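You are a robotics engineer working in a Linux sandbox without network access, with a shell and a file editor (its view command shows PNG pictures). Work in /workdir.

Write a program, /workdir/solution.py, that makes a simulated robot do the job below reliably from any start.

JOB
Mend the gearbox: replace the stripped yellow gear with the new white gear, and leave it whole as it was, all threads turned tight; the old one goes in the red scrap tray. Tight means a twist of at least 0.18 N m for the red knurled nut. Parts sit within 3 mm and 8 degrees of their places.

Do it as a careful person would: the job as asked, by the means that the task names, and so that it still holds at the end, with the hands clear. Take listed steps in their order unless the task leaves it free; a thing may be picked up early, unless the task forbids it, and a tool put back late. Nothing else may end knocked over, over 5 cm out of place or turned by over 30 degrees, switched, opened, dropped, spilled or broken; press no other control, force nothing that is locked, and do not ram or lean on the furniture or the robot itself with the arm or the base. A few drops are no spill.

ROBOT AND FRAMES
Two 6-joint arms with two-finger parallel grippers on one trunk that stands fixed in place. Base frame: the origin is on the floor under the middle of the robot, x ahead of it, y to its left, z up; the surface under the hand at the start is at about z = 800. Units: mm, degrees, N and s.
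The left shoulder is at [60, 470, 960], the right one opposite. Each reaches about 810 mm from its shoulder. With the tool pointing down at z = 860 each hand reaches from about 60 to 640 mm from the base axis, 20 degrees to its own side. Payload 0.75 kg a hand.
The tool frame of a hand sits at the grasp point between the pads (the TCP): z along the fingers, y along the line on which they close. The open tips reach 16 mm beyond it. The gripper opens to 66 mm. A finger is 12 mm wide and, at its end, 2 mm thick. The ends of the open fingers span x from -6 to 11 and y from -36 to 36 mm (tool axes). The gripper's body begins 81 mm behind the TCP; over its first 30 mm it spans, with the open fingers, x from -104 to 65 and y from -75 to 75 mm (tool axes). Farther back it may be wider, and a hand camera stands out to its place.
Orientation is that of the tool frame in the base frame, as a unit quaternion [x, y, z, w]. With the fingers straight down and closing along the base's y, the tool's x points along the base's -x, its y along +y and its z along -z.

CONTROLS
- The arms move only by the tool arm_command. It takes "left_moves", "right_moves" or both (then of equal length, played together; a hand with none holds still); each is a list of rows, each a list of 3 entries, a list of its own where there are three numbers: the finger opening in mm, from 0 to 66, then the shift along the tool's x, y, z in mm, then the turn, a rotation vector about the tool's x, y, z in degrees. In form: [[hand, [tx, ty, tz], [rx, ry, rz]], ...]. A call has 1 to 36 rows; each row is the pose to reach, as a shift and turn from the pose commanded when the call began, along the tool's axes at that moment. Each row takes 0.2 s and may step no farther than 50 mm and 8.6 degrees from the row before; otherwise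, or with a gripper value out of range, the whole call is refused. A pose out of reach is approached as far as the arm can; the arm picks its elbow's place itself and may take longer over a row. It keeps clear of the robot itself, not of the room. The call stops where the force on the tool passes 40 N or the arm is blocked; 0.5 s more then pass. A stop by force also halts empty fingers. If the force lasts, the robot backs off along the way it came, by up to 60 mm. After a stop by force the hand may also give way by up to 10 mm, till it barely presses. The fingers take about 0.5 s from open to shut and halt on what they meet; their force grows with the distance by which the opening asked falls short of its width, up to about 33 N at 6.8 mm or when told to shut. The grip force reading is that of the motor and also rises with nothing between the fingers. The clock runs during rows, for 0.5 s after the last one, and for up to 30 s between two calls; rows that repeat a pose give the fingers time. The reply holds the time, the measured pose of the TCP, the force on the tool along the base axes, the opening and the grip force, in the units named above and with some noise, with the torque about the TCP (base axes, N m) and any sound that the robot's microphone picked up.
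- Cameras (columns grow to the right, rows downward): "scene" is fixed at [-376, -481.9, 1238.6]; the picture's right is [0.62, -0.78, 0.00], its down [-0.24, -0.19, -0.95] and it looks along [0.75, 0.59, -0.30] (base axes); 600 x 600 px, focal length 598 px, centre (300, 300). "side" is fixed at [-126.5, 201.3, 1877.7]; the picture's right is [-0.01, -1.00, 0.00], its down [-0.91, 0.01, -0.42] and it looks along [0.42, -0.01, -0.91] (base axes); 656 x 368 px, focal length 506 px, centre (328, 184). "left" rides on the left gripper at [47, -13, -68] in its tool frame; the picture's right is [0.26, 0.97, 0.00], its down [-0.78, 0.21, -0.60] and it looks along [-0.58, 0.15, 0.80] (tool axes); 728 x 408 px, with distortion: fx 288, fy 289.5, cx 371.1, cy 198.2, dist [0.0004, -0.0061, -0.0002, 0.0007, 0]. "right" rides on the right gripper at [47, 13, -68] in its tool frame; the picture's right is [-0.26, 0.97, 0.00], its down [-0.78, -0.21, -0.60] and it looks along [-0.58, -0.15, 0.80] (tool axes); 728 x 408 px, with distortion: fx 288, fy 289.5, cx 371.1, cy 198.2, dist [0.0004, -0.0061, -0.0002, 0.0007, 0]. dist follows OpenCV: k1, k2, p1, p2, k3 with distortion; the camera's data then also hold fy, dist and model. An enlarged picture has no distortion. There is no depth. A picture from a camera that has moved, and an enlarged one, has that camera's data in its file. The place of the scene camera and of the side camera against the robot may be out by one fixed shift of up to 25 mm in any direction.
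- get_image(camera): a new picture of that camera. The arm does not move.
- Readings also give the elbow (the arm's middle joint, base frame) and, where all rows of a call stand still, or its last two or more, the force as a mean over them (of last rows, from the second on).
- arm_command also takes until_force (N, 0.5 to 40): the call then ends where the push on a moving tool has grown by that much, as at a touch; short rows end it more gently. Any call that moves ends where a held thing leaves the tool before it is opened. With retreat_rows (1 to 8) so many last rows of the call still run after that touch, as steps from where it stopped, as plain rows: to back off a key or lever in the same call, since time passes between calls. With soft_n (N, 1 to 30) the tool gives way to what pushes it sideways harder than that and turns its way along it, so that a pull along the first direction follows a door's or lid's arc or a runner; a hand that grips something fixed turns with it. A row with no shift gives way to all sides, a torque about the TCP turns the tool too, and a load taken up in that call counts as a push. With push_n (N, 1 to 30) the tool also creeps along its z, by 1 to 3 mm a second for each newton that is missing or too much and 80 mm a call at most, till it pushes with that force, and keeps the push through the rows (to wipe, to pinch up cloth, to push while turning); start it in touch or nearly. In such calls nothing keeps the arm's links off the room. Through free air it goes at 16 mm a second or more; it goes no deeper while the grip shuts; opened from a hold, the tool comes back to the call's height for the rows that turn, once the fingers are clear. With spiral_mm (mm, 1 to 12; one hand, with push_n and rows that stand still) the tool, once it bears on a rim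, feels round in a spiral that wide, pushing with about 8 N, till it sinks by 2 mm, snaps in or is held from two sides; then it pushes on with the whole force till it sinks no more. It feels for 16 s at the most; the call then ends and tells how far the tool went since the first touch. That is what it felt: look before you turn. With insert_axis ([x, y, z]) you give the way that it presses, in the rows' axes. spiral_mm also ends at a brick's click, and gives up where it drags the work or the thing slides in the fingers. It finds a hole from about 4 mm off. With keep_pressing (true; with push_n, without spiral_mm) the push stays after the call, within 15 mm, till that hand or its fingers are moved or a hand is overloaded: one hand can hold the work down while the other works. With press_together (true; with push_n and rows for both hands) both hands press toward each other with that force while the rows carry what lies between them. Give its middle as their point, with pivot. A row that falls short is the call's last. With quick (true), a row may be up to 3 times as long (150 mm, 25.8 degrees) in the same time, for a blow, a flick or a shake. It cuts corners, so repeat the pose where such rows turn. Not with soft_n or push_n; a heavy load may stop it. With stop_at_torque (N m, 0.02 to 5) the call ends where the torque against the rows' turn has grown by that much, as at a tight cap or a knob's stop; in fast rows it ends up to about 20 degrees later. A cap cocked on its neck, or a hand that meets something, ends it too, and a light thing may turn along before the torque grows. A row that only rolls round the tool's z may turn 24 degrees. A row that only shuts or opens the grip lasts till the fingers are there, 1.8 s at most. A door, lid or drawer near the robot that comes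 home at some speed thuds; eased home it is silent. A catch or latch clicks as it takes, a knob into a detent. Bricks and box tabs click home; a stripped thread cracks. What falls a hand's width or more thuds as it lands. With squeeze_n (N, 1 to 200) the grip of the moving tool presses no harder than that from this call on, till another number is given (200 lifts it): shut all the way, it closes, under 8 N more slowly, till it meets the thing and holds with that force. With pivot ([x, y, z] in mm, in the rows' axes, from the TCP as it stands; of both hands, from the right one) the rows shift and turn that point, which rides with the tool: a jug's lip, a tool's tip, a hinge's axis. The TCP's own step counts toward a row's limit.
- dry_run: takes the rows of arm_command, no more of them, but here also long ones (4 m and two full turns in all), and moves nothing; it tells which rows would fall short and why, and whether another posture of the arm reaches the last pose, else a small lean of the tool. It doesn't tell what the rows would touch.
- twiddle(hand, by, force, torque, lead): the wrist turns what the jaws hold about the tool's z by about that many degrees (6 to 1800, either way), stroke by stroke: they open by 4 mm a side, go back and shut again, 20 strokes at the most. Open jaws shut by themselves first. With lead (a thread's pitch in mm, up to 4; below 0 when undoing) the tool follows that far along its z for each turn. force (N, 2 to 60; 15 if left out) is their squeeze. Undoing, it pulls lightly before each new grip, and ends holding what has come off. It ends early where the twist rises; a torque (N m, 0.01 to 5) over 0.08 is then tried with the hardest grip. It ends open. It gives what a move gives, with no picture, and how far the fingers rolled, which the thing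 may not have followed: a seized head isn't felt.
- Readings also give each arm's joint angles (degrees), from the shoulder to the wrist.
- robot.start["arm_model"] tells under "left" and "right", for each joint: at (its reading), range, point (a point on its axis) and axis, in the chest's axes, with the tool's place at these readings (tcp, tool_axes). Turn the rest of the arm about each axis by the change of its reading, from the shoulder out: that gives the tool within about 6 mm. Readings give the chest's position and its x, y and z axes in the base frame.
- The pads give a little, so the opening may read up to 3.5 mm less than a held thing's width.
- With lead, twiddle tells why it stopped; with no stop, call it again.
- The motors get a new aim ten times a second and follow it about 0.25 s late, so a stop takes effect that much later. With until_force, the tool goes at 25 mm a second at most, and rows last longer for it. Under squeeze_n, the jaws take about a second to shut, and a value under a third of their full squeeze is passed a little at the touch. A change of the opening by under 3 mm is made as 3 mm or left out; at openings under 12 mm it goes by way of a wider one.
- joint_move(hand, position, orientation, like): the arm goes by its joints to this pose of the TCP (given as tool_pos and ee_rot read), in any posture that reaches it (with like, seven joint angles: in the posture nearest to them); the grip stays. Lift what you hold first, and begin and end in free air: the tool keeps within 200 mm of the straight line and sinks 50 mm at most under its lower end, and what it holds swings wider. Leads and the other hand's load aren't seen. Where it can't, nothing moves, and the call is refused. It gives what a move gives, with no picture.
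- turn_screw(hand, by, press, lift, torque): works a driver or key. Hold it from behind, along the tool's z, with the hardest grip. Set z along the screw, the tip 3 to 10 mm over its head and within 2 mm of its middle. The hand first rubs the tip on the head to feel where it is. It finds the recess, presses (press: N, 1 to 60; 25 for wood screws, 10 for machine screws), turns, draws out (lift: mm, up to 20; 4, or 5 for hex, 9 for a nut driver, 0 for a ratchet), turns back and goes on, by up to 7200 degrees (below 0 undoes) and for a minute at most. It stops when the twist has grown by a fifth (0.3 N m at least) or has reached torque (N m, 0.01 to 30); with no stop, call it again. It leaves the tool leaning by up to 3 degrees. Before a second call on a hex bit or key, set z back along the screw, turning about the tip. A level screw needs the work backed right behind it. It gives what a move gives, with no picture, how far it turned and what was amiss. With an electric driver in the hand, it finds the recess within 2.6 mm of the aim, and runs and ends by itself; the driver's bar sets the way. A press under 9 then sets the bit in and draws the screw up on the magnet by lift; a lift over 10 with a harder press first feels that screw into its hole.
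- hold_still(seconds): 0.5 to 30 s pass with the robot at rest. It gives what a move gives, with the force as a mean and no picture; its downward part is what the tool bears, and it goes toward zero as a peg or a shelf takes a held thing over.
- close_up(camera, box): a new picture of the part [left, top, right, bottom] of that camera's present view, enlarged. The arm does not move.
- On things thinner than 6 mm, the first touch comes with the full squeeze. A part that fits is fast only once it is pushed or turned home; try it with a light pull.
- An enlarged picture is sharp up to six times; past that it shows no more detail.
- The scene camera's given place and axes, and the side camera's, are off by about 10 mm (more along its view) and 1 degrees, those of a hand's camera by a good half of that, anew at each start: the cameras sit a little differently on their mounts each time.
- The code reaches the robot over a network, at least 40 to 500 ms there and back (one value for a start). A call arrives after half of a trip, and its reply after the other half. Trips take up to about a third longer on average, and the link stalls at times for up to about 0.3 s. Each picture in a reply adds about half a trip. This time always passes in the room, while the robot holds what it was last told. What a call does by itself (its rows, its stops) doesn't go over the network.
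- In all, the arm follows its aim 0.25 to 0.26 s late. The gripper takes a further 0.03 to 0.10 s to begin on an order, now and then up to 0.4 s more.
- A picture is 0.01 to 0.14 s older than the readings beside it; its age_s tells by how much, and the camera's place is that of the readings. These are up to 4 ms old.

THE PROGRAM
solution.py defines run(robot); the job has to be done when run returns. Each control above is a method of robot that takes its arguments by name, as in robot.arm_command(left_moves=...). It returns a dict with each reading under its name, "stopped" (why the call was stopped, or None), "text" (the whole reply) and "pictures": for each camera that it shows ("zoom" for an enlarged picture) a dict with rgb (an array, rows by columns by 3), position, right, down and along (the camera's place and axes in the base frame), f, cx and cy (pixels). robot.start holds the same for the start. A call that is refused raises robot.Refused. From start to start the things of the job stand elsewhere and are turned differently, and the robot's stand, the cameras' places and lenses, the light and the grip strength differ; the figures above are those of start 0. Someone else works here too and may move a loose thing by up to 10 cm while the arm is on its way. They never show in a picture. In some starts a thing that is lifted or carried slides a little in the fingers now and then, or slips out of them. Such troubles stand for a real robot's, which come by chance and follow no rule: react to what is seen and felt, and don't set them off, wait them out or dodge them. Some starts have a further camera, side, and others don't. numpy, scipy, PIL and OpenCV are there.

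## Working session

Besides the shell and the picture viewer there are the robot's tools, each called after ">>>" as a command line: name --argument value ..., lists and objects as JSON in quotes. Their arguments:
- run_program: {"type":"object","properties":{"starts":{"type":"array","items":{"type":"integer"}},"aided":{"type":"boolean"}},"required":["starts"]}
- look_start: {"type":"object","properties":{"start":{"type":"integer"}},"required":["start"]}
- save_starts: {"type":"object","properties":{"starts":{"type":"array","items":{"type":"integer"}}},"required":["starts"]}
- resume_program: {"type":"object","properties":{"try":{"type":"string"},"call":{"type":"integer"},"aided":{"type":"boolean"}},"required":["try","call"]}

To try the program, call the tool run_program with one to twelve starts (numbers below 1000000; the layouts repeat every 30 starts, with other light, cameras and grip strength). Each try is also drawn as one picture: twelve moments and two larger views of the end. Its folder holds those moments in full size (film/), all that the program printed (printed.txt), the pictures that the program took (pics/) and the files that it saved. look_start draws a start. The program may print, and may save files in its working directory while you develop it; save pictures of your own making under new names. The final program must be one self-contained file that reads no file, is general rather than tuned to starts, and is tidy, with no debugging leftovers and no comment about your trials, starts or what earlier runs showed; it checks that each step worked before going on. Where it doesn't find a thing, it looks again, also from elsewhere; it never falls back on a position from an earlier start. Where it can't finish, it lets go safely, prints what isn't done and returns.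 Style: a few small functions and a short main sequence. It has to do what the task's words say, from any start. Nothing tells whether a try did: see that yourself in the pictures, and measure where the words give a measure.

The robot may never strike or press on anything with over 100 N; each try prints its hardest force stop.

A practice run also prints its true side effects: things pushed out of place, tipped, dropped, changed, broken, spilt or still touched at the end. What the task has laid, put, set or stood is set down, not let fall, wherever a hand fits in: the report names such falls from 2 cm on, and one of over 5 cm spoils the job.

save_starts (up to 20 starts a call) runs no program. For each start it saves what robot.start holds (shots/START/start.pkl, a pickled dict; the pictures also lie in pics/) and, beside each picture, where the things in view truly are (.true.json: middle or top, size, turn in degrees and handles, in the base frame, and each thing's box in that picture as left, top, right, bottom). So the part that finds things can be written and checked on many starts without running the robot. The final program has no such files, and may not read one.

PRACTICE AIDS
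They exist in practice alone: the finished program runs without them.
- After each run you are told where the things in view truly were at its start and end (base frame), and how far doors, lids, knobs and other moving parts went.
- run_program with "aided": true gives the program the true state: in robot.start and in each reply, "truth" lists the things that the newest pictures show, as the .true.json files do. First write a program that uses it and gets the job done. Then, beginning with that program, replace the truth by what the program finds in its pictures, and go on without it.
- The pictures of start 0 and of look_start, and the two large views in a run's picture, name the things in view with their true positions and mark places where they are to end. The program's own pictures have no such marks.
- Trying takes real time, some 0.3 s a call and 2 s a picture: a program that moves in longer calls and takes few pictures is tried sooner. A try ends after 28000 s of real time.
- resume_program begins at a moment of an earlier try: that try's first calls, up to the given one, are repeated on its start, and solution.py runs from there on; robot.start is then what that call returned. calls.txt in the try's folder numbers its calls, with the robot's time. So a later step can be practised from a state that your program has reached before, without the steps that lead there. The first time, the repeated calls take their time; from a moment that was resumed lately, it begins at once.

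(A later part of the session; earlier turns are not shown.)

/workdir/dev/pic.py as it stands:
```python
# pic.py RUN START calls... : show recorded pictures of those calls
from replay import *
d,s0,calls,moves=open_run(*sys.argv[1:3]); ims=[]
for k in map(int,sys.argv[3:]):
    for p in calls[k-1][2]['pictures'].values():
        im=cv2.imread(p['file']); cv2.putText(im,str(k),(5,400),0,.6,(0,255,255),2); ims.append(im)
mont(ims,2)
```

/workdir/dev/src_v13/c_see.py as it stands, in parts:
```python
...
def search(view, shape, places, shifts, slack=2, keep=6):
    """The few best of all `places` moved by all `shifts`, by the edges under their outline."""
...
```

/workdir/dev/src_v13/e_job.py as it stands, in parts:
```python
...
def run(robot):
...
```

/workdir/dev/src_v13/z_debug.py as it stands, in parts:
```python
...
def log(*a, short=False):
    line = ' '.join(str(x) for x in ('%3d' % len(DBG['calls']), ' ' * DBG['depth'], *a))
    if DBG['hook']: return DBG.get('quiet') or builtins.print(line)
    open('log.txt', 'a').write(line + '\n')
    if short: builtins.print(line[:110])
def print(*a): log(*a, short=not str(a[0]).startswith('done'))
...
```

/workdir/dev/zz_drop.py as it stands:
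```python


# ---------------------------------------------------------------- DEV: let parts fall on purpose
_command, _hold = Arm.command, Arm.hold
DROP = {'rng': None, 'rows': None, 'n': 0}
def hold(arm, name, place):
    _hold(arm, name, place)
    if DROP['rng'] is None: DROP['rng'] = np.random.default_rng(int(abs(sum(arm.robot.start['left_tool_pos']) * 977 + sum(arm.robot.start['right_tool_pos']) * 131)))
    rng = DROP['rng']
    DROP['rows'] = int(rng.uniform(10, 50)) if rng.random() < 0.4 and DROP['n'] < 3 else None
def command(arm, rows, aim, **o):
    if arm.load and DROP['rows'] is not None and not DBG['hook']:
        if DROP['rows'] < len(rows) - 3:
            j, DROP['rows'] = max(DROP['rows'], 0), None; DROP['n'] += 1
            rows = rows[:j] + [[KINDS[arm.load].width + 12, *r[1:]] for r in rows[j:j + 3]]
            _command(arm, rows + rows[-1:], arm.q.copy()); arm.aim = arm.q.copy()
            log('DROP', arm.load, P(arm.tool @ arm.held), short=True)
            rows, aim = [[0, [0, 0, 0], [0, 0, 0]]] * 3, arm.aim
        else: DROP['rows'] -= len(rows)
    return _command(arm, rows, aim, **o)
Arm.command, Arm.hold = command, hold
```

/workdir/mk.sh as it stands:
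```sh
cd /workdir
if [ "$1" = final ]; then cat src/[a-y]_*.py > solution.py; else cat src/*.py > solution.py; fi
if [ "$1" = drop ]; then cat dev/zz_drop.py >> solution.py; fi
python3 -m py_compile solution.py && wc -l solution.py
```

```bash
cd /workdir && grep -E "find -> box" runs/031_start181/log.txt | awk '{print $1,$5,$6,$7,$8,$9}' | tr '\n' ';'; echo; awk '$1>=112 && $1<=140' runs/031_start219/log.txt | grep -vE "spots|level" | cut -c1-150
```

```text
8 0.98 (4.4 -5.1 -1.4 y-0.0;11 0.88 (394.1 47.1 808.8 y-83.9;13 0.83 (398.7 49.2 809.5 y-83.5;22 1.00 (2.9 1.8 -6.7 y-0.4;25 0.88 (404.3 51.9 812.3 y-85.9;27 0.89 (398.7 49.2 807.5 y-85.8;32 0.98 (398.6 47.6 809.2 y-84.1;95 0.96 (396.9 49.0 809.1 y-84.1;108 0.93 (397.7 48.4 809.1 y-84.2;130 0.78 (397.4 49.3 808.9 y-84.4;156 0.82 (395.3 51.8 810.2 y-84.6;193 0.84 (398.1 48.4 808.7 y-84.2;207 0.77 (397.4 49.5 809.0 y-84.1;222 0.84 (398.2 49.0 809.9 y-84.3;230 0.77 (397.9 49.6 808.1 y-84.4;247 0.79 (396.6 51.6 810.2 y-84.3;260 0.85 (395.3 51.5 807.4 y-84.2;280 0.89 (399.1 49.4 809.7 y-83.5;288 0.85 (398.8 49.2 808.4 y-83.8;291 0.89 (398.9 49.0 808.1 y-84.1;361 0.84 (388.3 48.9 809.8 y-90.9;
115   find -> nut 0.97 (297.2 -183.3 918.3 y57.5 t1.0) d[-0.   0.   0.1]
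115   held nut (-0.4 -0.1 22.0 y115.0 t0.3) change [ 0.   0.  -0.1 -0.1 -0.   0. ]
117   move err [ 1.3  1.1  4.1  0.1  0.1 -0.1] F[0.8 0.8 8. ] M-0.01 w25.1 slack 230
118   release -> (299.4 -180.8 808.7 y57.2 t0.4)
121   find -> nut 0.97 (298.9 -181.6 809.0 y57.4 t0.3) d[-1.1  0.4  0.4]
121  done: put the nut aside
121  take bar right tool (399.6 -37.2 898.0 y-89.6 t0.0) 
124   find -> box 0.97 (399.5 -40.5 809.1 y-89.5 t0.1) d[-0.1 -0.3  0.1]
124   find -> bar 0.96 (399.7 -40.7 881.8 y-89.6 t0.6) d[-0.  -0.3  0.8]
124   check_mounted -> bar 0.8  
127   reach_round -> part (399.7 -40.4 881.0 y-89.5 t0.0) tool (399.5 -37.8 897.5 y-89.6 t0.3) 
129   MISSING bar [('send', 565), ('command', 558)]
129  take bar right tool (399.7 -37.4 898.0 y-89.5 t0.0) 
131   find -> box 0.92 (396.9 -43.2 809.2 y-89.6 t0.4) d[-2.8 -2.8  0.2]
131   find -> bar 0.96 (395.9 -43.3 881.9 y-89.8 t0.7) d[-0.1 -0.3  0.9]
131   check_mounted -> bar 0.9  
135   reach_round -> part (396.0 -42.9 881.0 y-89.6 t0.0) tool (396.1 -39.0 897.1 y-89.6 t0.2) 
137   move err [ 0.4  1.  -3.3 -0.2  0.2  0.2] F[5.8 7.4 0.4] M-0.03 w21.6 slack 38
139  take -> F[-1.5 -2.2 -2.3] M0.00 w21.6
139  set_down bar ground (292.4 -38.6 809.0 y-92.7 t0.0)
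```

```bash
cd /workdir && awk '$1>=289' runs/031_start181/log.txt | grep -vE "spots|level|find -> box" | cut -c1-150 | tail -48
```

```text
289   find -> nut 0.92 (399.0 49.2 896.5 y-82.4 t0.4) d[-0.1 -0.6  6.5]
289   check_mounted -> nut 6.5  
289  done: put the nut on
289  tighten 
292   find -> nut 0.88 (398.3 49.0 896.8 y-82.7 t0.7) d[-0.4 -0.6  6.8]
292   check_mounted -> nut 6.8  
295   twist 0.06 j5 36.7 w40.0
296   twist 0.10 j5 40.4 w40.0
297   twist -0.00 j5 44.9 w40.0
301   find -> nut 0.93 (397.9 49.2 896.6 y-67.6 t0.6) d[-0.8 -0.3  0.6]
303   grip_nut -> nut (397.9 49.2 896.0 y-84.1 t0.0) off [ 0.4  0.1 -1.5] 
304   roll 290 j5 130.1 (396.1 48.2 916.1 y-1.0 t0.2) F[-1.2 -0.9  0. ] M0.11 w25.7
308   find -> nut 0.92 (395.8 48.9 896.0 y-87.3 t0.6) d[-2.1 -0.4  0.9]
309   grip_nut -> nut (395.8 48.9 895.2 y-84.1 t0.0) off [ 0.6 -0.2 -0.3] 
310   roll 290 j5 129.8 (396.2 48.5 916.3 y-0.7 t0.2) F[-1.8  1.3 -0.4] M0.10 w25.2
314   find -> nut 0.92 (395.8 48.7 895.2 y-74.6 t0.6) d[ 0.  -0.2  0.9]
315   grip_nut -> nut (395.8 48.7 894.4 y-84.1 t0.0) off [0.8 0.1 1.1] 
316   roll 290 j5 129.9 (396.2 48.5 916.9 y-0.8 t0.2) F[-2.9  1.9  0.3] M0.11 w25.7
320   find -> nut 0.92 (395.8 48.9 894.3 y-79.7 t0.6) d[0.  0.2 0.7]
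325   grip_nut -> nut (395.8 48.9 893.6 y-84.1 t0.0) off [ 0.4  0.4 -0.8] 
326   roll 290 j5 130.4 (393.0 47.6 914.2 y-1.5 t0.2) F[ 1.7 -3.5 -0.4] M0.13 w25.7
330   find -> nut 0.93 (393.1 48.0 893.7 y-83.3 t0.6) d[-2.8 -1.   0.9]
331   grip_nut -> nut (393.1 48.0 892.8 y-84.1 t0.0) off [ 0.7 -0.5 -0.3] 
332   roll 290 j5 130.3 (393.4 47.8 914.2 y-1.5 t0.2) F[-4.3  2.6 -1.1] M0.14 w25.2
336   find -> nut 0.95 (392.6 47.9 892.8 y-73.2 t0.6) d[-0.4 -0.   0.8]
337   grip_nut -> nut (392.6 47.9 892.0 y-84.1 t0.0) off [ 1.3 -0.3  0.4] 
338   roll 290 j5 130.0 (393.4 47.7 913.7 y-1.1 t0.3) F[-1.   0.6 -0.9] M0.15 w25.7
342   find -> nut 0.93 (392.6 48.0 892.0 y-78.3 t0.6) d[-0.   0.1  0.9]
347   grip_nut -> nut (392.6 48.0 891.2 y-84.1 t0.0) off [ 0.7 -0.1  2.4] 
348   roll 290 j5 130.2 (393.1 48.2 914.8 y-1.4 t0.3) F[ 2.3 -2.2 -0.1] M0.12 w25.5
352   find -> nut 0.90 (392.4 48.3 891.2 y-81.2 t0.6) d[-0.2  0.3  0.8]
354   grip_nut -> nut (392.4 48.3 890.4 y-84.1 t0.0) off [ 0.3  0.5 -0.2] 
355   STOPPED stopped in row 18 (left hand): the torque grew by the amount asked; the commanded pose is now the measured one
355   roll 290 j5 -13.6 (390.1 46.0 911.8 y142.1 t0.3) F[ 1.1 -0.5  0.4] M-0.26 w25.2
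356   twist 0.29 j5 -11.4 w25.2
357   twist 0.37 j5 -7.5 w25.2
358   twist 0.40 j5 -3.4 w25.2
362   find -> nut 0.92 (388.8 46.5 889.9 y-88.5 t0.5) d[ 0.6 -1.7 -0.1]
362   check_mounted -> nut -0.1  
362  tighten -> True
362  done: tighten the nut
364  calls 364 pictures 100 real 1149 s cpu 146
```

```bash
cd /workdir && sh mk.sh
```

```text
1388 solution.py
```

>>> run_program --starts '[210,211,213,215,216,217,218,221,222,224,227,228]'

```text
start 210: the program ran to its end; ended at 887 s after 349 calls; force stops 0; side effects: none; picture: runs/032_start210/film.png
truly, at the start (base frame, mm): gearbox housing middle [392.0, -71.0, 854.0], turned -102.0 degrees; black gear middle [398.0, -41.0, 853.0], turned -102.0 degrees; white gear middle [316.0, 196.0, 818.0], turned 83.0 degrees; blue gear middle [386.0, -100.0, 871.0], turned -102.0 degrees; bridge bar middle [392.0, -71.0, 886.0], turned -102.0 degrees; red knurled nut middle [392.0, -71.0, 898.0], turned -102.0 degrees; stripped yellow gear middle [392.0, -71.0, 862.0], turned -102.0 degrees; scrap top [390.0, -239.0, 813.0], turned -90.0 degrees; red scrap tray middle [390.0, -239.0, 820.0], turned -90.0 degrees; plywood work board middle [372.0, 1.0, 804.0], turned -90.0 degrees; super glue tube middle [599.0, -298.0, 805.0], turned 118.0 degrees; super glue tube cap middle [626.0, -284.0, 806.0], turned 118.0 degrees; black cross connector middle [628.0, -162.0, 810.0], turned -74.0 degrees; blue motor shaft middle [640.0, 114.0, 835.0], turned to 0.0 degrees (shut 0.0, open 360.0); pencil middle [625.0, -425.0, 804.0], turned -76.0 degrees; blue turntable motor middle [657.0, 127.0, 817.0], turned 38.0 degrees
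truly, at the end (base frame, mm): gearbox housing middle [394.0, -69.0, 854.0], turned -102.0 degrees; black gear middle [400.0, -40.0, 853.0], turned -102.0 degrees; white gear middle [394.0, -69.0, 862.0], turned 168.0 degrees; blue gear middle [387.0, -98.0, 871.0], turned -162.0 degrees; bridge bar middle [394.0, -69.0, 886.0], turned -102.0 degrees; red knurled nut middle [394.0, -69.0, 898.0], turned -103.0 degrees; stripped yellow gear middle [402.0, -243.0, 822.0], turned -167.0 degrees; scrap top [390.0, -238.0, 813.0], turned -90.0 degrees; gearbox leaflet middle [371.0, 542.0, 933.0], turned -88.0 degrees; red scrap tray middle [390.0, -238.0, 820.0], turned -90.0 degrees
truly, parts that move: blue motor shaft turns from 0 (shut) to 360 (open) degrees: 0 at the start, 0 to 0 on the way, 0 at the end; right turn button turns from 0 (shut) to 90 (open) degrees: -0 at the start, -0 to -0 on the way, -0 at the end
349  calls 349 pictures 100 real 1441 s cpu 146

start 211: the program ran to its end; ended at 909 s after 362 calls; force stops 0; side effects: none; picture: runs/032_start211/film.png
truly, at the start (base frame, mm): gearbox housing middle [398.0, 47.0, 854.0], turned -85.0 degrees; black gear middle [395.0, 77.0, 853.0], turned -85.0 degrees; white gear middle [433.0, 236.0, 818.0], turned 9.0 degrees; blue gear middle [401.0, 17.0, 871.0], turned -85.0 degrees; bridge bar middle [398.0, 47.0, 886.0], turned -85.0 degrees; red knurled nut middle [398.0, 47.0, 898.0], turned -85.0 degrees; stripped yellow gear middle [398.0, 47.0, 862.0], turned -85.0 degrees; scrap top [403.0, -142.0, 813.0], turned -91.0 degrees; red scrap tray middle [403.0, -142.0, 820.0], turned -91.0 degrees; plywood work board middle [387.0, 99.0, 804.0], turned -91.0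 degrees; super glue tube middle [599.0, -198.0, 805.0], turned 118.0 degrees; blue motor shaft middle [640.0, 214.0, 835.0], turned to 0.0 degrees (shut 0.0, open 360.0); super glue tube cap middle [626.0, -184.0, 806.0], turned 118.0 degrees; black cross connector middle [628.0, -62.0, 810.0], turned -74.0 degrees; blue turntable motor middle [657.0, 228.0, 817.0], turned 38.0 degrees; big cardboard offcut middle [595.0, 419.0, 802.0], turned -88.0 degrees
truly, at the end (base frame, mm): gearbox housing middle [385.0, 45.0, 854.0], turned -95.0 degrees; black gear middle [387.0, 75.0, 853.0], turned -95.0 degrees; white gear middle [385.0, 45.0, 862.0], turned -65.0 degrees; blue gear middle [382.0, 15.0, 871.0], turned -95.0 degrees; bridge bar middle [385.0, 45.0, 886.0], turned -95.0 degrees; red knurled nut middle [385.0, 45.0, 898.0], turned -174.0 degrees; stripped yellow gear middle [414.0, -147.0, 822.0], turned -165.0 degrees; scrap top [404.0, -145.0, 813.0], turned -91.0 degrees; gearbox leaflet middle [391.0, 638.0, 933.0], turned -93.0 degrees; red scrap tray middle [404.0, -145.0, 820.0], turned -91.0 degrees
truly, parts that move: blue motor shaft turns from 0 (shut) to 360 (open) degrees: 0 at the start, 0 to 0 on the way, 0 at the end
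236   MISSING None [('take', 1031), ('reach_round', 1023)]
362  calls 362 pictures 102 real 1471 s cpu 159

start 213: the program ran to its end; ended at 935 s after 377 calls; force stops 0; side effects: none; picture: runs/032_start213/film.png
truly, at the start (base frame, mm): gearbox housing middle [393.0, 42.0, 854.0], turned -64.0 degrees; black gear middle [381.0, 69.0, 853.0], turned -64.0 degrees; white gear middle [317.0, 246.0, 818.0], turned -169.0 degrees; blue gear middle [406.0, 15.0, 871.0], turned -64.0 degrees; bridge bar middle [393.0, 42.0, 886.0], turned -64.0 degrees; red knurled nut middle [393.0, 42.0, 898.0], turned -64.0 degrees; stripped yellow gear middle [393.0, 42.0, 862.0], turned -64.0 degrees; scrap top [398.0, -180.0, 813.0], turned -91.0 degrees; plywood work board middle [382.0, 61.0, 804.0], turned -91.0 degrees; red scrap tray middle [398.0, -180.0, 820.0], turned -91.0 degrees; blue motor shaft middle [640.0, 164.0, 835.0], turned to 0.0 degrees (shut 0.0, open 360.0); big cardboard offcut middle [595.0, 369.0, 802.0], turned -88.0 degrees; blue turntable motor middle [657.0, 177.0, 817.0], turned 38.0 degrees; gearbox leaflet middle [380.0, 599.0, 933.0], turned -92.0 degrees; cardboard disc middle [699.0, 51.0, 804.0], turned -90.0 degrees; black cross connector middle [628.0, -112.0, 810.0], turned -74.0 degrees
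truly, at the end (base frame, mm): gearbox housing middle [394.0, 46.0, 854.0], turned -63.0 degrees; black gear middle [380.0, 72.0, 853.0], turned -63.0 degrees; white gear middle [394.0, 45.0, 862.0], turned 178.0 degrees; blue gear middle [408.0, 19.0, 871.0], turned -63.0 degrees; bridge bar middle [394.0, 45.0, 886.0], turned -63.0 degrees; red knurled nut middle [394.0, 46.0, 898.0], turned -28.0 degrees; stripped yellow gear middle [389.0, -177.0, 822.0], turned -70.0 degrees; scrap top [398.0, -180.0, 813.0], turned -91.0 degrees; gearbox leaflet middle [380.0, 599.0, 933.0], turned -92.0 degrees; red scrap tray middle [398.0, -180.0, 820.0], turned -91.0 degrees
truly, parts that move: blue motor shaft turns from 0 (shut) to 360 (open) degrees: 0 at the start, 0 to 0 on the way, 0 at the end; right turn button turns from 0 (shut) to 90 (open) degrees: -0 at the start, -0 to -0 on the way, -0 at the end
377  calls 377 pictures 102 real 1475 s cpu 145

start 215: the program ran to its end; ended at 856 s after 352 calls; force stops 0; side effects: none; picture: runs/032_start215/film.png
truly, at the start (base frame, mm): gearbox housing middle [321.0, 26.0, 854.0], turned -73.0 degrees; black gear middle [312.0, 55.0, 853.0], turned -73.0 degrees; white gear middle [316.0, 210.0, 818.0], turned -4.0 degrees; blue gear middle [330.0, -2.0, 871.0], turned -73.0 degrees; bridge bar middle [321.0, 26.0, 886.0], turned -73.0 degrees; red knurled nut middle [321.0, 26.0, 898.0], turned -73.0 degrees; stripped yellow gear middle [321.0, 26.0, 862.0], turned -73.0 degrees; scrap top [359.0, -189.0, 813.0], turned -90.0 degrees; red scrap tray middle [359.0, -189.0, 820.0], turned -90.0 degrees; plywood work board middle [339.0, 50.0, 804.0], turned -90.0 degrees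; black cross connector middle [578.0, -112.0, 810.0], turned -74.0 degrees; blue motor shaft middle [590.0, 164.0, 835.0], turned to 0.0 degrees (shut 0.0, open 360.0); super glue tube middle [549.0, -248.0, 805.0], turned 118.0 degrees; super glue tube cap middle [576.0, -234.0, 806.0], turned 118.0 degrees; blue turntable motor middle [607.0, 177.0, 817.0], turned 38.0 degrees; big cardboard offcut middle [545.0, 369.0, 802.0], turned -88.0 degrees
truly, at the end (base frame, mm): gearbox housing middle [321.0, 26.0, 854.0], turned -73.0 degrees; black gear middle [313.0, 54.0, 853.0], turned -73.0 degrees; white gear middle [322.0, 26.0, 862.0], turned -73.0 degrees; blue gear middle [330.0, -3.0, 871.0], turned -83.0 degrees; bridge bar middle [322.0, 26.0, 886.0], turned -73.0 degrees; red knurled nut middle [321.0, 26.0, 898.0], turned 166.0 degrees; stripped yellow gear middle [360.0, -191.0, 822.0], turned -132.0 degrees; scrap top [360.0, -190.0, 813.0], turned -90.0 degrees; gearbox leaflet middle [335.0, 577.0, 933.0], turned -90.0 degrees; red scrap tray middle [360.0, -190.0, 820.0], turned -90.0 degrees; big cardboard offcut middle [545.0, 369.0, 802.0], turned -88.0 degrees; small cardboard offcut middle [541.0, -509.0, 802.0], turned 1.0 degrees
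truly, parts that move: blue motor shaft turns from 0 (shut) to 360 (open) degrees: 0 at the start, 0 to 0 on the way, 0 at the end; right turn button turns from 0 (shut) to 90 (open) degrees: -0 at the start, -0 to -0 on the way, -0 at the end
352  calls 352 pictures 100 real 1424 s cpu 149

start 216: the program ran to its end; ended at 838 s after 340 calls; force stops 0; side effects: none; picture: runs/032_start216/film.png
truly, at the start (base frame, mm): gearbox housing middle [307.0, -191.0, 854.0], turned -77.0 degrees; black gear middle [301.0, -161.0, 853.0], turned -77.0 degrees; white gear middle [299.0, 76.0, 818.0], turned 95.0 degrees; blue gear middle [314.0, -220.0, 871.0], turned -77.0 degrees; bridge bar middle [307.0, -191.0, 886.0], turned -77.0 degrees; red knurled nut middle [307.0, -191.0, 898.0], turned -77.0 degrees; stripped yellow gear middle [307.0, -191.0, 862.0], turned -77.0 degrees; scrap top [343.0, -350.0, 813.0], turned -92.0 degrees; gearbox leaflet middle [334.0, 492.0, 933.0], turned -92.0 degrees; big cardboard offcut middle [545.0, 269.0, 802.0], turned -88.0 degrees; red scrap tray middle [343.0, -350.0, 820.0], turned -92.0 degrees; motor lead connector middle [565.0, 566.0, 805.0], turned -32.0 degrees; motor lead middle [528.0, 722.0, 811.0]; left turn button middle [662.0, 491.0, 835.0], turned to 0.0 degrees (shut 0.0, open 90.0); right turn button middle [662.0, 409.0, 835.0], turned to -0.0 degrees (shut 0.0, open 90.0); plywood work board middle [331.0, -110.0, 804.0], turned -92.0 degrees
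truly, at the end (base frame, mm): gearbox housing middle [309.0, -190.0, 854.0], turned -77.0 degrees; black gear middle [302.0, -161.0, 853.0], turned -77.0 degrees; white gear middle [309.0, -190.0, 862.0], turned 134.0 degrees; blue gear middle [315.0, -219.0, 871.0], turned -77.0 degrees; bridge bar middle [308.0, -189.0, 886.0], turned -77.0 degrees; red knurled nut middle [309.0, -190.0, 898.0], turned -155.0 degrees; stripped yellow gear middle [349.0, -354.0, 822.0], turned -165.0 degrees; scrap top [343.0, -350.0, 813.0], turned -92.0 degrees; gearbox leaflet middle [334.0, 492.0, 933.0], turned -92.0 degrees; red scrap tray middle [343.0, -350.0, 820.0], turned -92.0 degrees; plywood work board middle [331.0, -109.0, 804.0], turned -92.0 degrees; big cardboard offcut middle [545.0, 269.0, 802.0], turned -88.0 degrees; super glue tube middle [549.0, -348.0, 805.0], turned 118.0 degrees
truly, parts that move: left turn button turns from 0 (shut) to 90 (open) degrees: 0 at the start, 0 to 0 on the way, 0 at the end; right turn button turns from 0 (shut) to 90 (open) degrees: -0 at the start, -0 to -0 on the way, -0 at the end; blue motor shaft turns from 0 (shut) to 360 (open) degrees: 0 at the start, 0 to 0 on the way, 0 at the end
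340  calls 340 pictures 100 real 1428 s cpu 141

start 217: the program ran to its end; ended at 966 s after 371 calls; force stops 0; side effects: none; picture: runs/032_start217/film.png
truly, at the start (base frame, mm): gearbox housing middle [333.0, -7.0, 854.0], turned -101.0 degrees; black gear middle [339.0, 23.0, 853.0], turned -101.0 degrees; white gear middle [252.0, 159.0, 818.0], turned -112.0 degrees; blue gear middle [328.0, -36.0, 871.0], turned -101.0 degrees; bridge bar middle [333.0, -7.0, 886.0], turned -101.0 degrees; red knurled nut middle [333.0, -7.0, 898.0], turned -101.0 degrees; stripped yellow gear middle [333.0, -7.0, 862.0], turned -101.0 degrees; scrap top [339.0, -186.0, 813.0], turned -90.0 degrees; plywood work board middle [320.0, 54.0, 804.0], turned -90.0 degrees; red scrap tray middle [339.0, -186.0, 820.0], turned -90.0 degrees; blue motor shaft middle [590.0, 164.0, 835.0], turned to 0.0 degrees (shut 0.0, open 360.0); blue turntable motor middle [607.0, 177.0, 817.0], turned 38.0 degrees; super glue tube middle [549.0, -248.0, 805.0], turned 118.0 degrees; big cardboard offcut middle [545.0, 369.0, 802.0], turned -88.0 degrees; super glue tube cap middle [576.0, -234.0, 806.0], turned 118.0 degrees; black cross connector middle [578.0, -112.0, 810.0], turned -74.0 degrees
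truly, at the end (base frame, mm): gearbox housing middle [333.0, -6.0, 854.0], turned -101.0 degrees; black gear middle [339.0, 23.0, 853.0], turned -101.0 degrees; white gear middle [334.0, -7.0, 862.0], turned -102.0 degrees; blue gear middle [328.0, -36.0, 871.0], turned -91.0 degrees; bridge bar middle [334.0, -6.0, 886.0], turned -101.0 degrees; red knurled nut middle [333.0, -6.0, 898.0], turned -151.0 degrees; stripped yellow gear middle [345.0, -187.0, 822.0], turned -134.0 degrees; scrap top [339.0, -186.0, 813.0], turned -90.0 degrees; gearbox leaflet middle [336.0, 596.0, 933.0], turned -86.0 degrees; red scrap tray middle [339.0, -186.0, 820.0], turned -90.0 degrees; big cardboard offcut middle [545.0, 369.0, 802.0], turned -88.0 degrees; small cardboard offcut middle [541.0, -509.0, 802.0], turned 1.0 degrees
truly, parts that move: blue motor shaft turns from 0 (shut) to 360 (open) degrees: 0 at the start, 0 to 0 on the way, 0 at the end; right turn button turns from 0 (shut) to 90 (open) degrees: -0 at the start, -0 to -0 on the way, -0 at the end; top drawer unit drawer slides from 0 (shut) to 455 (open) mm: 0 at the start, 0 to 0 on the way, 0 at the end
186   MISSING housing [('slip_on', 1114), ('check_housing', 987)]
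231   MISSING None [('slip_on', 1114), ('check_housing', 989)]
283   MISSING None [('slip_on', 1114), ('check_housing', 989)]
371  calls 371 pictures 110 real 1533 s cpu 157

start 218: the program ran to its end; ended at 860 s after 355 calls; force stops 0; side effects: none; picture: runs/032_start218/film.png
truly, at the start (base frame, mm): gearbox housing middle [341.0, -28.0, 854.0], turned -93.0 degrees; black gear middle [342.0, 2.0, 853.0], turned -93.0 degrees; white gear middle [352.0, 131.0, 818.0], turned -37.0 degrees; blue gear middle [339.0, -58.0, 871.0], turned -93.0 degrees; bridge bar middle [341.0, -28.0, 886.0], turned -93.0 degrees; red knurled nut middle [341.0, -28.0, 898.0], turned -93.0 degrees; stripped yellow gear middle [341.0, -28.0, 862.0], turned -93.0 degrees; scrap top [404.0, -271.0, 813.0], turned -88.0 degrees; plywood work board middle [376.0, -31.0, 804.0], turned -88.0 degrees; red scrap tray middle [404.0, -271.0, 820.0], turned -88.0 degrees; blue motor shaft middle [640.0, 114.0, 835.0], turned to 0.0 degrees (shut 0.0, open 360.0); super glue tube middle [599.0, -298.0, 805.0], turned 118.0 degrees; blue turntable motor middle [657.0, 127.0, 817.0], turned 38.0 degrees; super glue tube cap middle [626.0, -284.0, 806.0], turned 118.0 degrees; black cross connector middle [628.0, -162.0, 810.0], turned -74.0 degrees; big cardboard offcut middle [595.0, 319.0, 802.0], turned -88.0 degrees
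truly, at the end (base frame, mm): gearbox housing middle [341.0, -28.0, 854.0], turned -93.0 degrees; black gear middle [342.0, 2.0, 853.0], turned -93.0 degrees; white gear middle [340.0, -27.0, 862.0], turned -93.0 degrees; blue gear middle [339.0, -57.0, 871.0], turned -93.0 degrees; bridge bar middle [340.0, -28.0, 886.0], turned -93.0 degrees; red knurled nut middle [341.0, -28.0, 898.0], turned -92.0 degrees; stripped yellow gear middle [408.0, -270.0, 822.0], turned -135.0 degrees; scrap top [404.0, -271.0, 813.0], turned -88.0 degrees; gearbox leaflet middle [380.0, 545.0, 933.0], turned -89.0 degrees; red scrap tray middle [404.0, -271.0, 820.0], turned -88.0 degrees
truly, parts that move: blue motor shaft turns from 0 (shut) to 360 (open) degrees: 0 at the start, 0 to 0 on the way, 0 at the end
355  calls 355 pictures 100 real 1413 s cpu 147

start 221: the program ran to its end; ended at 851 s after 368 calls; force stops 0; side effects: none; picture: runs/032_start221/film.png
truly, at the start (base frame, mm): gearbox housing middle [393.0, -74.0, 854.0], turned -100.0 degrees; black gear middle [398.0, -45.0, 853.0], turned -100.0 degrees; white gear middle [369.0, 185.0, 818.0], turned 43.0 degrees; blue gear middle [388.0, -104.0, 871.0], turned -100.0 degrees; bridge bar middle [393.0, -74.0, 886.0], turned -100.0 degrees; red knurled nut middle [393.0, -74.0, 898.0], turned -100.0 degrees; stripped yellow gear middle [393.0, -74.0, 862.0], turned -100.0 degrees; scrap top [409.0, -261.0, 813.0], turned -90.0 degrees; plywood work board middle [389.0, -21.0, 804.0], turned -90.0 degrees; red scrap tray middle [409.0, -261.0, 820.0], turned -90.0 degrees; blue motor shaft middle [640.0, 114.0, 835.0], turned to 0.0 degrees (shut 0.0, open 360.0);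 blue turntable motor middle [657.0, 127.0, 817.0], turned 38.0 degrees
truly, at the end (base frame, mm): gearbox housing middle [393.0, -75.0, 854.0], turned -100.0 degrees; black gear middle [398.0, -45.0, 853.0], turned -100.0 degrees; white gear middle [393.0, -75.0, 862.0], turned 140.0 degrees; blue gear middle [388.0, -104.0, 871.0], turned -100.0 degrees; bridge bar middle [393.0, -75.0, 886.0], turned -100.0 degrees; red knurled nut middle [393.0, -75.0, 898.0], turned -104.0 degrees; stripped yellow gear middle [420.0, -265.0, 822.0], turned -167.0 degrees; scrap top [409.0, -261.0, 813.0], turned -90.0 degrees; gearbox leaflet middle [366.0, 545.0, 933.0], turned -91.0 degrees; red scrap tray middle [409.0, -261.0, 820.0], turned -90.0 degrees
truly, parts that move: blue motor shaft turns from 0 (shut) to 360 (open) degrees: 0 at the start, 0 to 0 on the way, 0 at the end; glue stick in the gun slides from 0 (shut) to 72 (open) mm: 0 at the start, 0 to 0 on the way, 0 at the end
368  calls 368 pictures 100 real 1404 s cpu 141

start 222: the program ran to its end; ended at 855 s after 350 calls; force stops 0; side effects: none; picture: runs/032_start222/film.png
truly, at the start (base frame, mm): gearbox housing middle [343.0, -57.0, 854.0], turned -106.0 degrees; black gear middle [351.0, -28.0, 853.0], turned -106.0 degrees; white gear middle [305.0, 145.0, 818.0], turned 18.0 degrees; blue gear middle [335.0, -86.0, 871.0], turned -106.0 degrees; bridge bar middle [343.0, -57.0, 886.0], turned -106.0 degrees; red knurled nut middle [343.0, -57.0, 898.0], turned -106.0 degrees; stripped yellow gear middle [343.0, -57.0, 862.0], turned -106.0 degrees; scrap top [339.0, -268.0, 813.0], turned -91.0 degrees; red scrap tray middle [339.0, -268.0, 820.0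], turned -91.0 degrees; plywood work board middle [323.0, -27.0, 804.0], turned -91.0 degrees; super glue tube middle [549.0, -298.0, 805.0], turned 118.0 degrees; black cross connector middle [578.0, -162.0, 810.0], turned -74.0 degrees; blue motor shaft middle [590.0, 114.0, 835.0], turned to 0.0 degrees (shut 0.0, open 360.0); super glue tube cap middle [576.0, -284.0, 806.0], turned 118.0 degrees; blue turntable motor middle [607.0, 127.0, 817.0], turned 38.0 degrees; big cardboard offcut middle [545.0, 319.0, 802.0], turned -88.0 degrees
truly, at the end (base frame, mm): gearbox housing middle [344.0, -58.0, 854.0], turned -107.0 degrees; black gear middle [353.0, -29.0, 853.0], turned -107.0 degrees; white gear middle [344.0, -58.0, 862.0], turned -137.0 degrees; blue gear middle [335.0, -86.0, 871.0], turned -107.0 degrees; bridge bar middle [344.0, -57.0, 886.0], turned -107.0 degrees; red knurled nut middle [344.0, -58.0, 898.0], turned 160.0 degrees; stripped yellow gear middle [340.0, -265.0, 822.0], turned -137.0 degrees; scrap top [337.0, -265.0, 813.0], turned -91.0 degrees; gearbox leaflet middle [338.0, 538.0, 933.0], turned -91.0 degrees; red scrap tray middle [337.0, -265.0, 820.0], turned -91.0 degrees; big cardboard offcut middle [545.0, 319.0, 802.0], turned -88.0 degrees
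truly, parts that move: blue motor shaft turns from 0 (shut) to 360 (open) degrees: 0 at the start, 0 to 0 on the way, 0 at the end
350  calls 350 pictures 100 real 1388 s cpu 143

start 224: the program ran to its end; ended at 894 s after 368 calls; force stops 0; side effects: none; picture: runs/032_start224/film.png
truly, at the start (base frame, mm): gearbox housing middle [324.0, -61.0, 854.0], turned -68.0 degrees; black gear middle [313.0, -33.0, 853.0], turned -68.0 degrees; white gear middle [380.0, 144.0, 818.0], turned -21.0 degrees; blue gear middle [335.0, -89.0, 871.0], turned -68.0 degrees; bridge bar middle [324.0, -61.0, 886.0], turned -68.0 degrees; red knurled nut middle [324.0, -61.0, 898.0], turned -68.0 degrees; stripped yellow gear middle [324.0, -61.0, 862.0], turned -68.0 degrees; scrap top [346.0, -234.0, 813.0], turned -92.0 degrees; plywood work board middle [334.0, 6.0, 804.0], turned -92.0 degrees; red scrap tray middle [346.0, -234.0, 820.0], turned -92.0 degrees; blue motor shaft middle [590.0, 114.0, 835.0], turned to 0.0 degrees (shut 0.0, open 360.0); blue turntable motor middle [607.0, 127.0, 817.0], turned 38.0 degrees; black cross connector middle [578.0, -162.0, 810.0], turned -74.0 degrees; super glue tube middle [549.0, -298.0, 805.0], turned 118.0 degrees; super glue tube cap middle [576.0, -284.0, 806.0], turned 118.0 degrees; cardboard disc middle [649.0, 1.0, 804.0], turned -90.0 degrees
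truly, at the end (base frame, mm): gearbox housing middle [324.0, -61.0, 854.0], turned -68.0 degrees; black gear middle [312.0, -34.0, 853.0], turned -68.0 degrees; white gear middle [324.0, -61.0, 862.0], turned -37.0 degrees; blue gear middle [335.0, -89.0, 871.0], turned -68.0 degrees; bridge bar middle [324.0, -62.0, 886.0], turned -67.0 degrees; red knurled nut middle [324.0, -61.0, 898.0], turned -39.0 degrees; stripped yellow gear middle [351.0, -235.0, 822.0], turned -137.0 degrees; scrap top [346.0, -234.0, 813.0], turned -92.0 degrees; gearbox leaflet middle [335.0, 546.0, 933.0], turned -91.0 degrees; red scrap tray middle [346.0, -234.0, 820.0], turned -92.0 degrees; big cardboard offcut middle [545.0, 319.0, 802.0], turned -88.0 degrees
truly, parts that move: blue motor shaft turns from 0 (shut) to 360 (open) degrees: 0 at the start, 0 to 0 on the way, 0 at the end; right turn button turns from 0 (shut) to 90 (open) degrees: -0 at the start, -0 to -0 on the way, -0 at the end
368  calls 368 pictures 100 real 1442 s cpu 145

start 227: the program ran to its end; ended at 961 s after 392 calls; force stops 0; side effects: none; picture: runs/032_start227/film.png
truly, at the start (base frame, mm): gearbox housing middle [366.0, -18.0, 854.0], turned -94.0 degrees; black gear middle [369.0, 12.0, 853.0], turned -94.0 degrees; white gear middle [316.0, 169.0, 818.0], turned -86.0 degrees; blue gear middle [364.0, -48.0, 871.0], turned -94.0 degrees; bridge bar middle [366.0, -18.0, 886.0], turned -94.0 degrees; red knurled nut middle [366.0, -18.0, 898.0], turned -94.0 degrees; stripped yellow gear middle [366.0, -18.0, 862.0], turned -94.0 degrees; scrap top [348.0, -258.0, 813.0], turned -92.0 degrees; red scrap tray middle [348.0, -258.0, 820.0], turned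 -92.0 degrees; plywood work board middle [335.0, -18.0, 804.0], turned -92.0 degrees; blue motor shaft middle [590.0, 164.0, 835.0], turned to 0.0 degrees (shut 0.0, open 360.0); super glue tube middle [549.0, -248.0, 805.0], turned 118.0 degrees; blue turntable motor middle [607.0, 177.0, 817.0], turned 38.0 degrees; black cross connector middle [578.0, -112.0, 810.0], turned -74.0 degrees; super glue tube cap middle [576.0, -234.0, 806.0], turned 118.0 degrees; big cardboard offcut middle [545.0, 369.0, 802.0], turned -88.0 degrees
truly, at the end (base frame, mm): gearbox housing middle [366.0, -17.0, 854.0], turned -94.0 degrees; black gear middle [369.0, 12.0, 853.0], turned -94.0 degrees; white gear middle [366.0, -18.0, 862.0], turned 86.0 degrees; blue gear middle [365.0, -47.0, 871.0], turned -95.0 degrees; bridge bar middle [367.0, -18.0, 886.0], turned -94.0 degrees; red knurled nut middle [366.0, -17.0, 898.0], turned -99.0 degrees; stripped yellow gear middle [352.0, -260.0, 822.0], turned -140.0 degrees; scrap top [348.0, -258.0, 813.0], turned -92.0 degrees; gearbox leaflet middle [349.0, 570.0, 933.0], turned -90.0 degrees; red scrap tray middle [348.0, -258.0, 820.0], turned -92.0 degrees; big cardboard offcut middle [545.0, 369.0, 802.0], turned -88.0 degrees; small cardboard offcut middle [541.0, -509.0, 802.0], turned 1.0 degrees
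truly, parts that move: blue motor shaft turns from 0 (shut) to 360 (open) degrees: 0 at the start, 0 to 0 on the way, 0 at the end
185   MISSING None [('take', 1031), ('reach_round', 1023)]
201   MISSING housing [('slip_on', 1114), ('check_housing', 987)]
250   MISSING None [('slip_on', 1114), ('check_housing', 989)]
392  calls 392 pictures 112 real 1548 s cpu 162

start 228: the program ran to its end; ended at 901 s after 370 calls; force stops 0; side effects: none; picture: runs/032_start228/film.png
truly, at the start (base frame, mm): gearbox housing middle [358.0, 38.0, 854.0], turned -84.0 degrees; black gear middle [354.0, 68.0, 853.0], turned -84.0 degrees; white gear middle [317.0, 235.0, 818.0], turned 147.0 degrees; blue gear middle [361.0, 9.0, 871.0], turned -84.0 degrees; bridge bar middle [358.0, 38.0, 886.0], turned -84.0 degrees; red knurled nut middle [358.0, 38.0, 898.0], turned -84.0 degrees; stripped yellow gear middle [358.0, 38.0, 862.0], turned -84.0 degrees; scrap top [409.0, -179.0, 813.0], turned -91.0 degrees; red scrap tray middle [409.0, -179.0, 820.0], turned -91.0 degrees; plywood work board middle [391.0, 61.0, 804.0], turned -91.0 degrees; blue motor shaft middle [640.0, 164.0, 835.0], turned to 0.0 degrees (shut 0.0, open 360.0); blue turntable motor middle [657.0, 178.0, 817.0], turned 38.0 degrees; black cross connector middle [628.0, -112.0, 810.0], turned -74.0 degrees; big cardboard offcut middle [595.0, 369.0, 802.0], turned -88.0 degrees; super glue tube middle [599.0, -248.0, 805.0], turned 118.0 degrees; super glue tube cap middle [626.0, -234.0, 806.0], turned 118.0 degrees
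truly, at the end (base frame, mm): gearbox housing middle [355.0, 39.0, 854.0], turned -86.0 degrees; black gear middle [353.0, 68.0, 853.0], turned -86.0 degrees; white gear middle [355.0, 38.0, 862.0], turned 64.0 degrees; blue gear middle [357.0, 8.0, 871.0], turned -80.0 degrees; bridge bar middle [355.0, 38.0, 886.0], turned -86.0 degrees; red knurled nut middle [355.0, 39.0, 898.0], turned -150.0 degrees; stripped yellow gear middle [407.0, -175.0, 822.0], turned -142.0 degrees; scrap top [411.0, -181.0, 813.0], turned -91.0 degrees; gearbox leaflet middle [378.0, 605.0, 933.0], turned -87.0 degrees; red scrap tray middle [411.0, -181.0, 820.0], turned -91.0 degrees
truly, parts that move: blue motor shaft turns from 0 (shut) to 360 (open) degrees: 0 at the start, 0 to 0 on the way, 0 at the end; right turn button turns from 0 (shut) to 90 (open) degrees: -0 at the start, -0 to -0 on the way, -0 at the end
116   STOPPED stopped in row 9 (left hand): the held thing left the tool; the commanded pose is now the measur
116   MISSING bar [('send', 565), ('command', 558)]
198   MISSING None [('slip_on', 1114), ('check_housing', 989)]
370  calls 370 pictures 103 real 1487 s cpu 152
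```

```bash
cd /workdir && export OMP_NUM_THREADS=1; awk '$1>=285' runs/032_start211/log.txt | grep -E "twist|grip_nut|STOPPED|find -> box|tighten" | cut -c1-120; awk '$1>=180 && $1<=193' runs/032_start217/log.txt | cut -c1-150; awk '$1>=196 && $1<=207' runs/032_start227/log.txt | cut -c1-150; python3 - <<'E'
import sys; sys.path.insert(0,'dev')
import subprocess,cv2,numpy as np
ims=[]
for a in (('32','217','185'),('32','227','200')):
    subprocess.run(['python3','dev/pic.py',*a]); ims.append(cv2.imread('view/a.png')[:408,:728])
cv2.imwrite('view/a.png',np.hstack(ims))
E
```

```text
287   twist 0.10 j5 37.2 w40.1
288   twist 0.13 j5 40.8 w40.1
289   twist 0.09 j5 44.9 w40.1
298   grip_nut -> nut (398.9 49.0 896.0 y-84.8 t0.0) off [-0.6  1.1 -0.8] 
308   grip_nut -> nut (394.8 47.9 895.2 y-84.8 t0.0) off [ 0.1 -0.2  0.5] 
314   grip_nut -> nut (393.7 47.8 894.4 y-84.8 t0.0) off [ 0.1 -0.2  0.7] 
323   grip_nut -> nut (393.1 48.5 893.6 y-84.8 t0.0) off [-0.1  0.2  0.8] 
330   grip_nut -> nut (391.1 47.7 892.8 y-84.8 t0.0) off [-0.4  0.3 -1. ] 
339   grip_nut -> nut (387.9 47.6 892.0 y-84.8 t0.0) off [-0.3  0.7 -0.3] 
345   grip_nut -> nut (386.1 47.5 891.2 y-84.8 t0.0) off [ 0.2 -1.3  1. ] 
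352   grip_nut -> nut (385.5 47.4 890.4 y-84.8 t0.0) off [ 0.1 -0.5 -0.4] 
353   STOPPED stopped in row 20 (left hand): the torque grew by the amount asked; the commanded pose is now the measured
354   twist 0.34 j5 10.9 w25.2
355   twist 0.42 j5 14.8 w25.2
356   twist 0.44 j5 18.8 w25.2
359   find -> box 0.92 (385.1 46.4 809.3 y-94.9 t0.2) d[-0.4 -1.   0.3]
360  tighten -> True
360  done: tighten the nut
181   move err [-0.2 -0.   0.1  0.   0.2 -0.2] F[ 1.3 -1.7  0.3] M-0.11 w43.4 slack 230
181  take -> F[ 1.3 -1.7  0.3] M-0.11 w43.4
181  slip_on white
186   find -> white 0.90 (328.2 1.9 919.0 y-175.2 t1.1) d[-0.  -0.8  0.4]
186   held white (3.6 0.1 16.7 y74.6 t1.3) change [ 0.5  0.1 -0.4 -0.4  1.1 -0.5]
186   find -> box 0.46 (329.9 15.1 809.6 y-100.3 t0.3) d[-0.1 12.8  0.6]
186   spots slate 0.30[328  26  84]
186   find -> box 0.40 (331.3 21.7 808.7 y-100.4 t0.5) d[ 3.3 -4.3 -0.3]
186   MISSING housing [('slip_on', 1114), ('check_housing', 987)]
186  hunt housing
190   find -> white 0.88 (216.7 -101.2 1063.1 y87.9 t23.5) d[-0.   0.   0.1]
190   held white (3.6 0.1 16.6 y74.6 t1.0) change [-0.   0.  -0.1 -0.  -0.3 -0. ]
190   candidates -> housing 0.95[324 -16  77]
197   move err [ 0.2 -0.3 -0.8 -0.1  0.1 -0.2] F[-0.9  1.1 -0.5] M0.00 w43.4 slack 187
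197  take -> F[-0.9  1.1 -0.5] M0.00 w43.4
197  slip_on white
201   find -> white 0.88 (363.6 -10.7 920.9 y161.3 t1.2) d[-0.1  0.5 -0.1]
201   held white (2.0 0.2 17.0 y104.9 t1.2) change [-0.5  0.2  0.1 -1.1  0.7 -0.1]
201   find -> box 0.49 (365.4 3.1 807.1 y-94.2 t0.1) d[ 1.  12.2 -1.9]
201   spots slate 0.33[362  10  91]
201   find -> box 0.49 (365.4 3.1 807.0 y-94.2 t0.1) d[ 3.4 -6.9 -2. ]
201   MISSING housing [('slip_on', 1114), ('check_housing', 987)]
201  hunt housing
205   find -> white 0.87 (243.7 -93.7 1061.6 y57.2 t29.4) d[0.  0.  0.1]
205   held white (1.9 0.2 16.9 y104.9 t1.1) change [-0.  -0.  -0.1 -0.1 -0.3  0. ]
205   candidates -> housing 0.89[352 -34  82]
```

View /workdir/view/a.png

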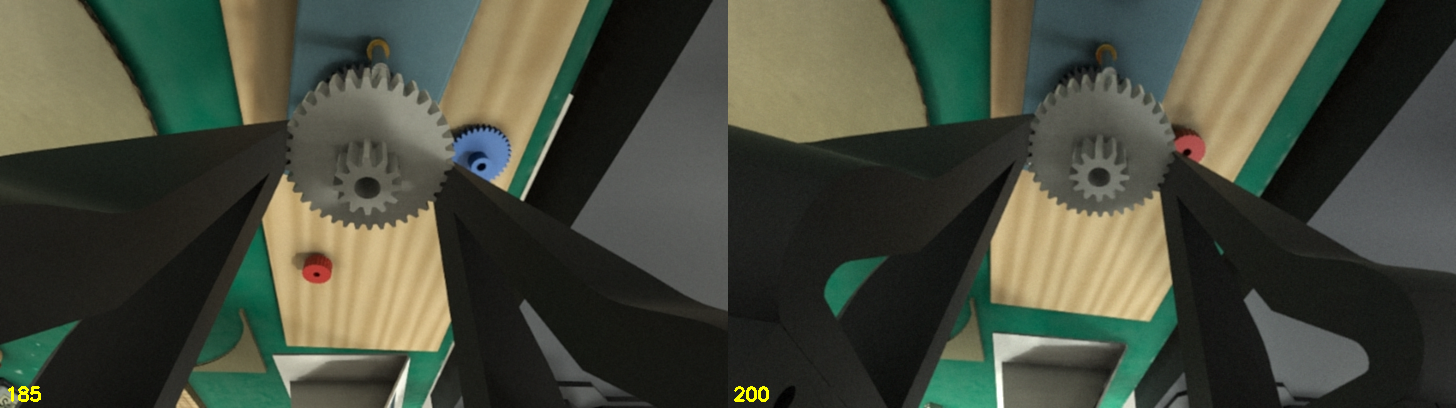

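```bash
cd /workdir && python3 - <<'E'
import glob,re,numpy as np
np.set_printoptions(precision=0,suppress=True)
R=[]
for f in sorted(glob.glob('runs/02[7-9]_*/log.txt')+glob.glob('runs/03*/log.txt')):
    L=open(f).read().split('\n'); S={}; W={'left':[],'right':[]}; done=False
    for i,l in enumerate(L):
        m=re.search(r'align -> (\w+) yaw \S+ housing \((\S+) (\S+)',l)
        if m: S[m[1]]=np.array([m[2],m[3]],float)
        if 'survey ->' in l: done=True
        m=re.search(r'level -> (\w+)',l)
        if m and done and int(l.split()[0])<300:
            b=re.search(r'box \S+ \((\S+) (\S+)',L[i-1]); W[m[1]].append(np.array([b[1],b[2]],float))
    if len(S)<2: continue
    o={s:np.median(W[s],0)-S[s] for s in W if W[s]}
    if len(o)==2:
        a=S['left']-S['right']; w=a+o['left']-o['right']; R.append((a,w,o['left'],o['right']))
        if np.linalg.norm(w)>12 or np.linalg.norm(w-a)>8: print(f[5:-8],'survey L-R',a,'work L-R',w,'own change L',o['left'],'R',o['right'])
R=np.array(R); print(len(R),'rms survey',np.sqrt((R[:,0]**2).mean(0)),'work',np.sqrt((R[:,1]**2).mean(0)),'resid mean',(R[:,1]-R[:,0]).mean(0),'sd',(R[:,1]-R[:,0]).std(0).round(1), 'own',R[:,2].mean(0),R[:,3].mean(0))
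E
awk '$1>=190 && $1<=200' runs/032_start217/log.txt | grep -E "box|level" | cut -c1-120
```

```text
027_start107 survey L-R [ -2. -16.] work L-R [ -1. -16.] own change L [1. 0.] R [0. 0.]
027_start97 survey L-R [ -6. -16.] work L-R [ -4. -16.] own change L [ 2. -0.] R [ 1. -0.]
032_start217 survey L-R [ -7. -17.] work L-R [ -4. -16.] own change L [3. 0.] R [-0. -0.]
032_start227 survey L-R [ -3. -16.] work L-R [ -1. -17.] own change L [ 1. -2.] R [-0. -0.]
49 rms survey [5. 7.] work [4. 7.] resid mean [-0.  0.] sd [2. 1.] own [ 1. -0.] [ 1. -0.]
194   find -> box 0.79 (321.4 -16.2 808.8 y-102.9 t0.6) d[-2.6 -2.2 -0.2]
194   level -> left lean [ 4.6  3.3 -5. ] rise -4.6
198   find -> box 0.94 (325.9 -14.2 808.1 y-101.4 t0.1) d[ 2.   1.5 -0.9]
198   level -> left lean [ 4.5  3.4 -5. ] rise -3.7
```

```bash
cd /workdir && python3 - <<'E'
import glob,re,numpy as np
A=[]
for f in sorted(glob.glob('runs/02[7-9]_*/log.txt')+glob.glob('runs/03*/log.txt')):
    L=open(f).read().split('\n')
    for i,l in enumerate(L):
        m=re.search(r'find -> box (\S+) \((\S+) (\S+) (\S+)',l)
        if m and float(m[4])>700:
            A.append(float(m[1]))
            if A[-1]<0.7: print(f[5:-8],' '.join(l.split()),'| ',' '.join(L[i+1].split()[1:3]))
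print(len(A),np.percentile(A,[0.5,1,5,25,50]))
E
```

```text
027_start100 258 find -> box 0.69 (403.1 61.1 809.1 y-103.6 t0.2) d[0.3 0.1 0.1] |  level ->
027_start107 211 find -> box 0.27 (379.7 -20.2 811.2 y-100.3 t0.1) d[ 14.9 -11.6 2.2] |  spots slate
027_start107 219 find -> box 0.67 (350.0 -31.7 805.9 y-95.4 t0.8) d[-0. -1.7 -3.1] |  level ->
027_start109 28 find -> box 0.69 (353.5 25.8 811.0 y-102.0 t0.4) d[ 1.5 -4.2 2. ] |  level ->
028_start124 12 find -> box 0.58 (471.4 -107.9 798.9 y-96.3 t2.4) d[ 7.4 -1.9 -10.1] |  level ->
028_start124 14 find -> box 0.62 (451.7 -125.2 797.2 y-96.5 t0.7) d[ -4.3 -19.2 -11.8] |  level ->
028_start136 23 find -> box 0.57 (251.5 -168.5 1078.0 y-165.0 t10.4) d[0.6 0.2 7.4] |  find ->
030_start184 12 find -> box 0.61 (472.8 -120.0 796.9 y-95.5 t2.9) d[ 6.8 -14. -12.1] |  level ->
030_start184 14 find -> box 0.68 (454.5 -129.7 800.8 y-96.0 t0.6) d[ -5.5 -17.7 -8.2] |  level ->
032_start210 240 find -> box 0.67 (391.6 -67.9 809.5 y-100.7 t0.1) d[-0.7 0.2 0.5] |  level ->
032_start217 186 find -> box 0.46 (329.9 15.1 809.6 y-100.3 t0.3) d[-0.1 12.8 0.6] |  spots slate
032_start217 186 find -> box 0.40 (331.3 21.7 808.7 y-100.4 t0.5) d[ 3.3 -4.3 -0.3] |  MISSING housing
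032_start227 201 find -> box 0.49 (365.4 3.1 807.1 y-94.2 t0.1) d[ 1. 12.2 -1.9] |  spots slate
032_start227 201 find -> box 0.49 (365.4 3.1 807.0 y-94.2 t0.1) d[ 3.4 -6.9 -2. ] |  MISSING housing
032_start227 209 find -> box 0.67 (354.3 -32.0 805.6 y-95.4 t0.8) d[ 0.3 -0. -3.4] |  level ->
1275 [0.5911 0.6874 0.76   0.84   0.89  ]
```

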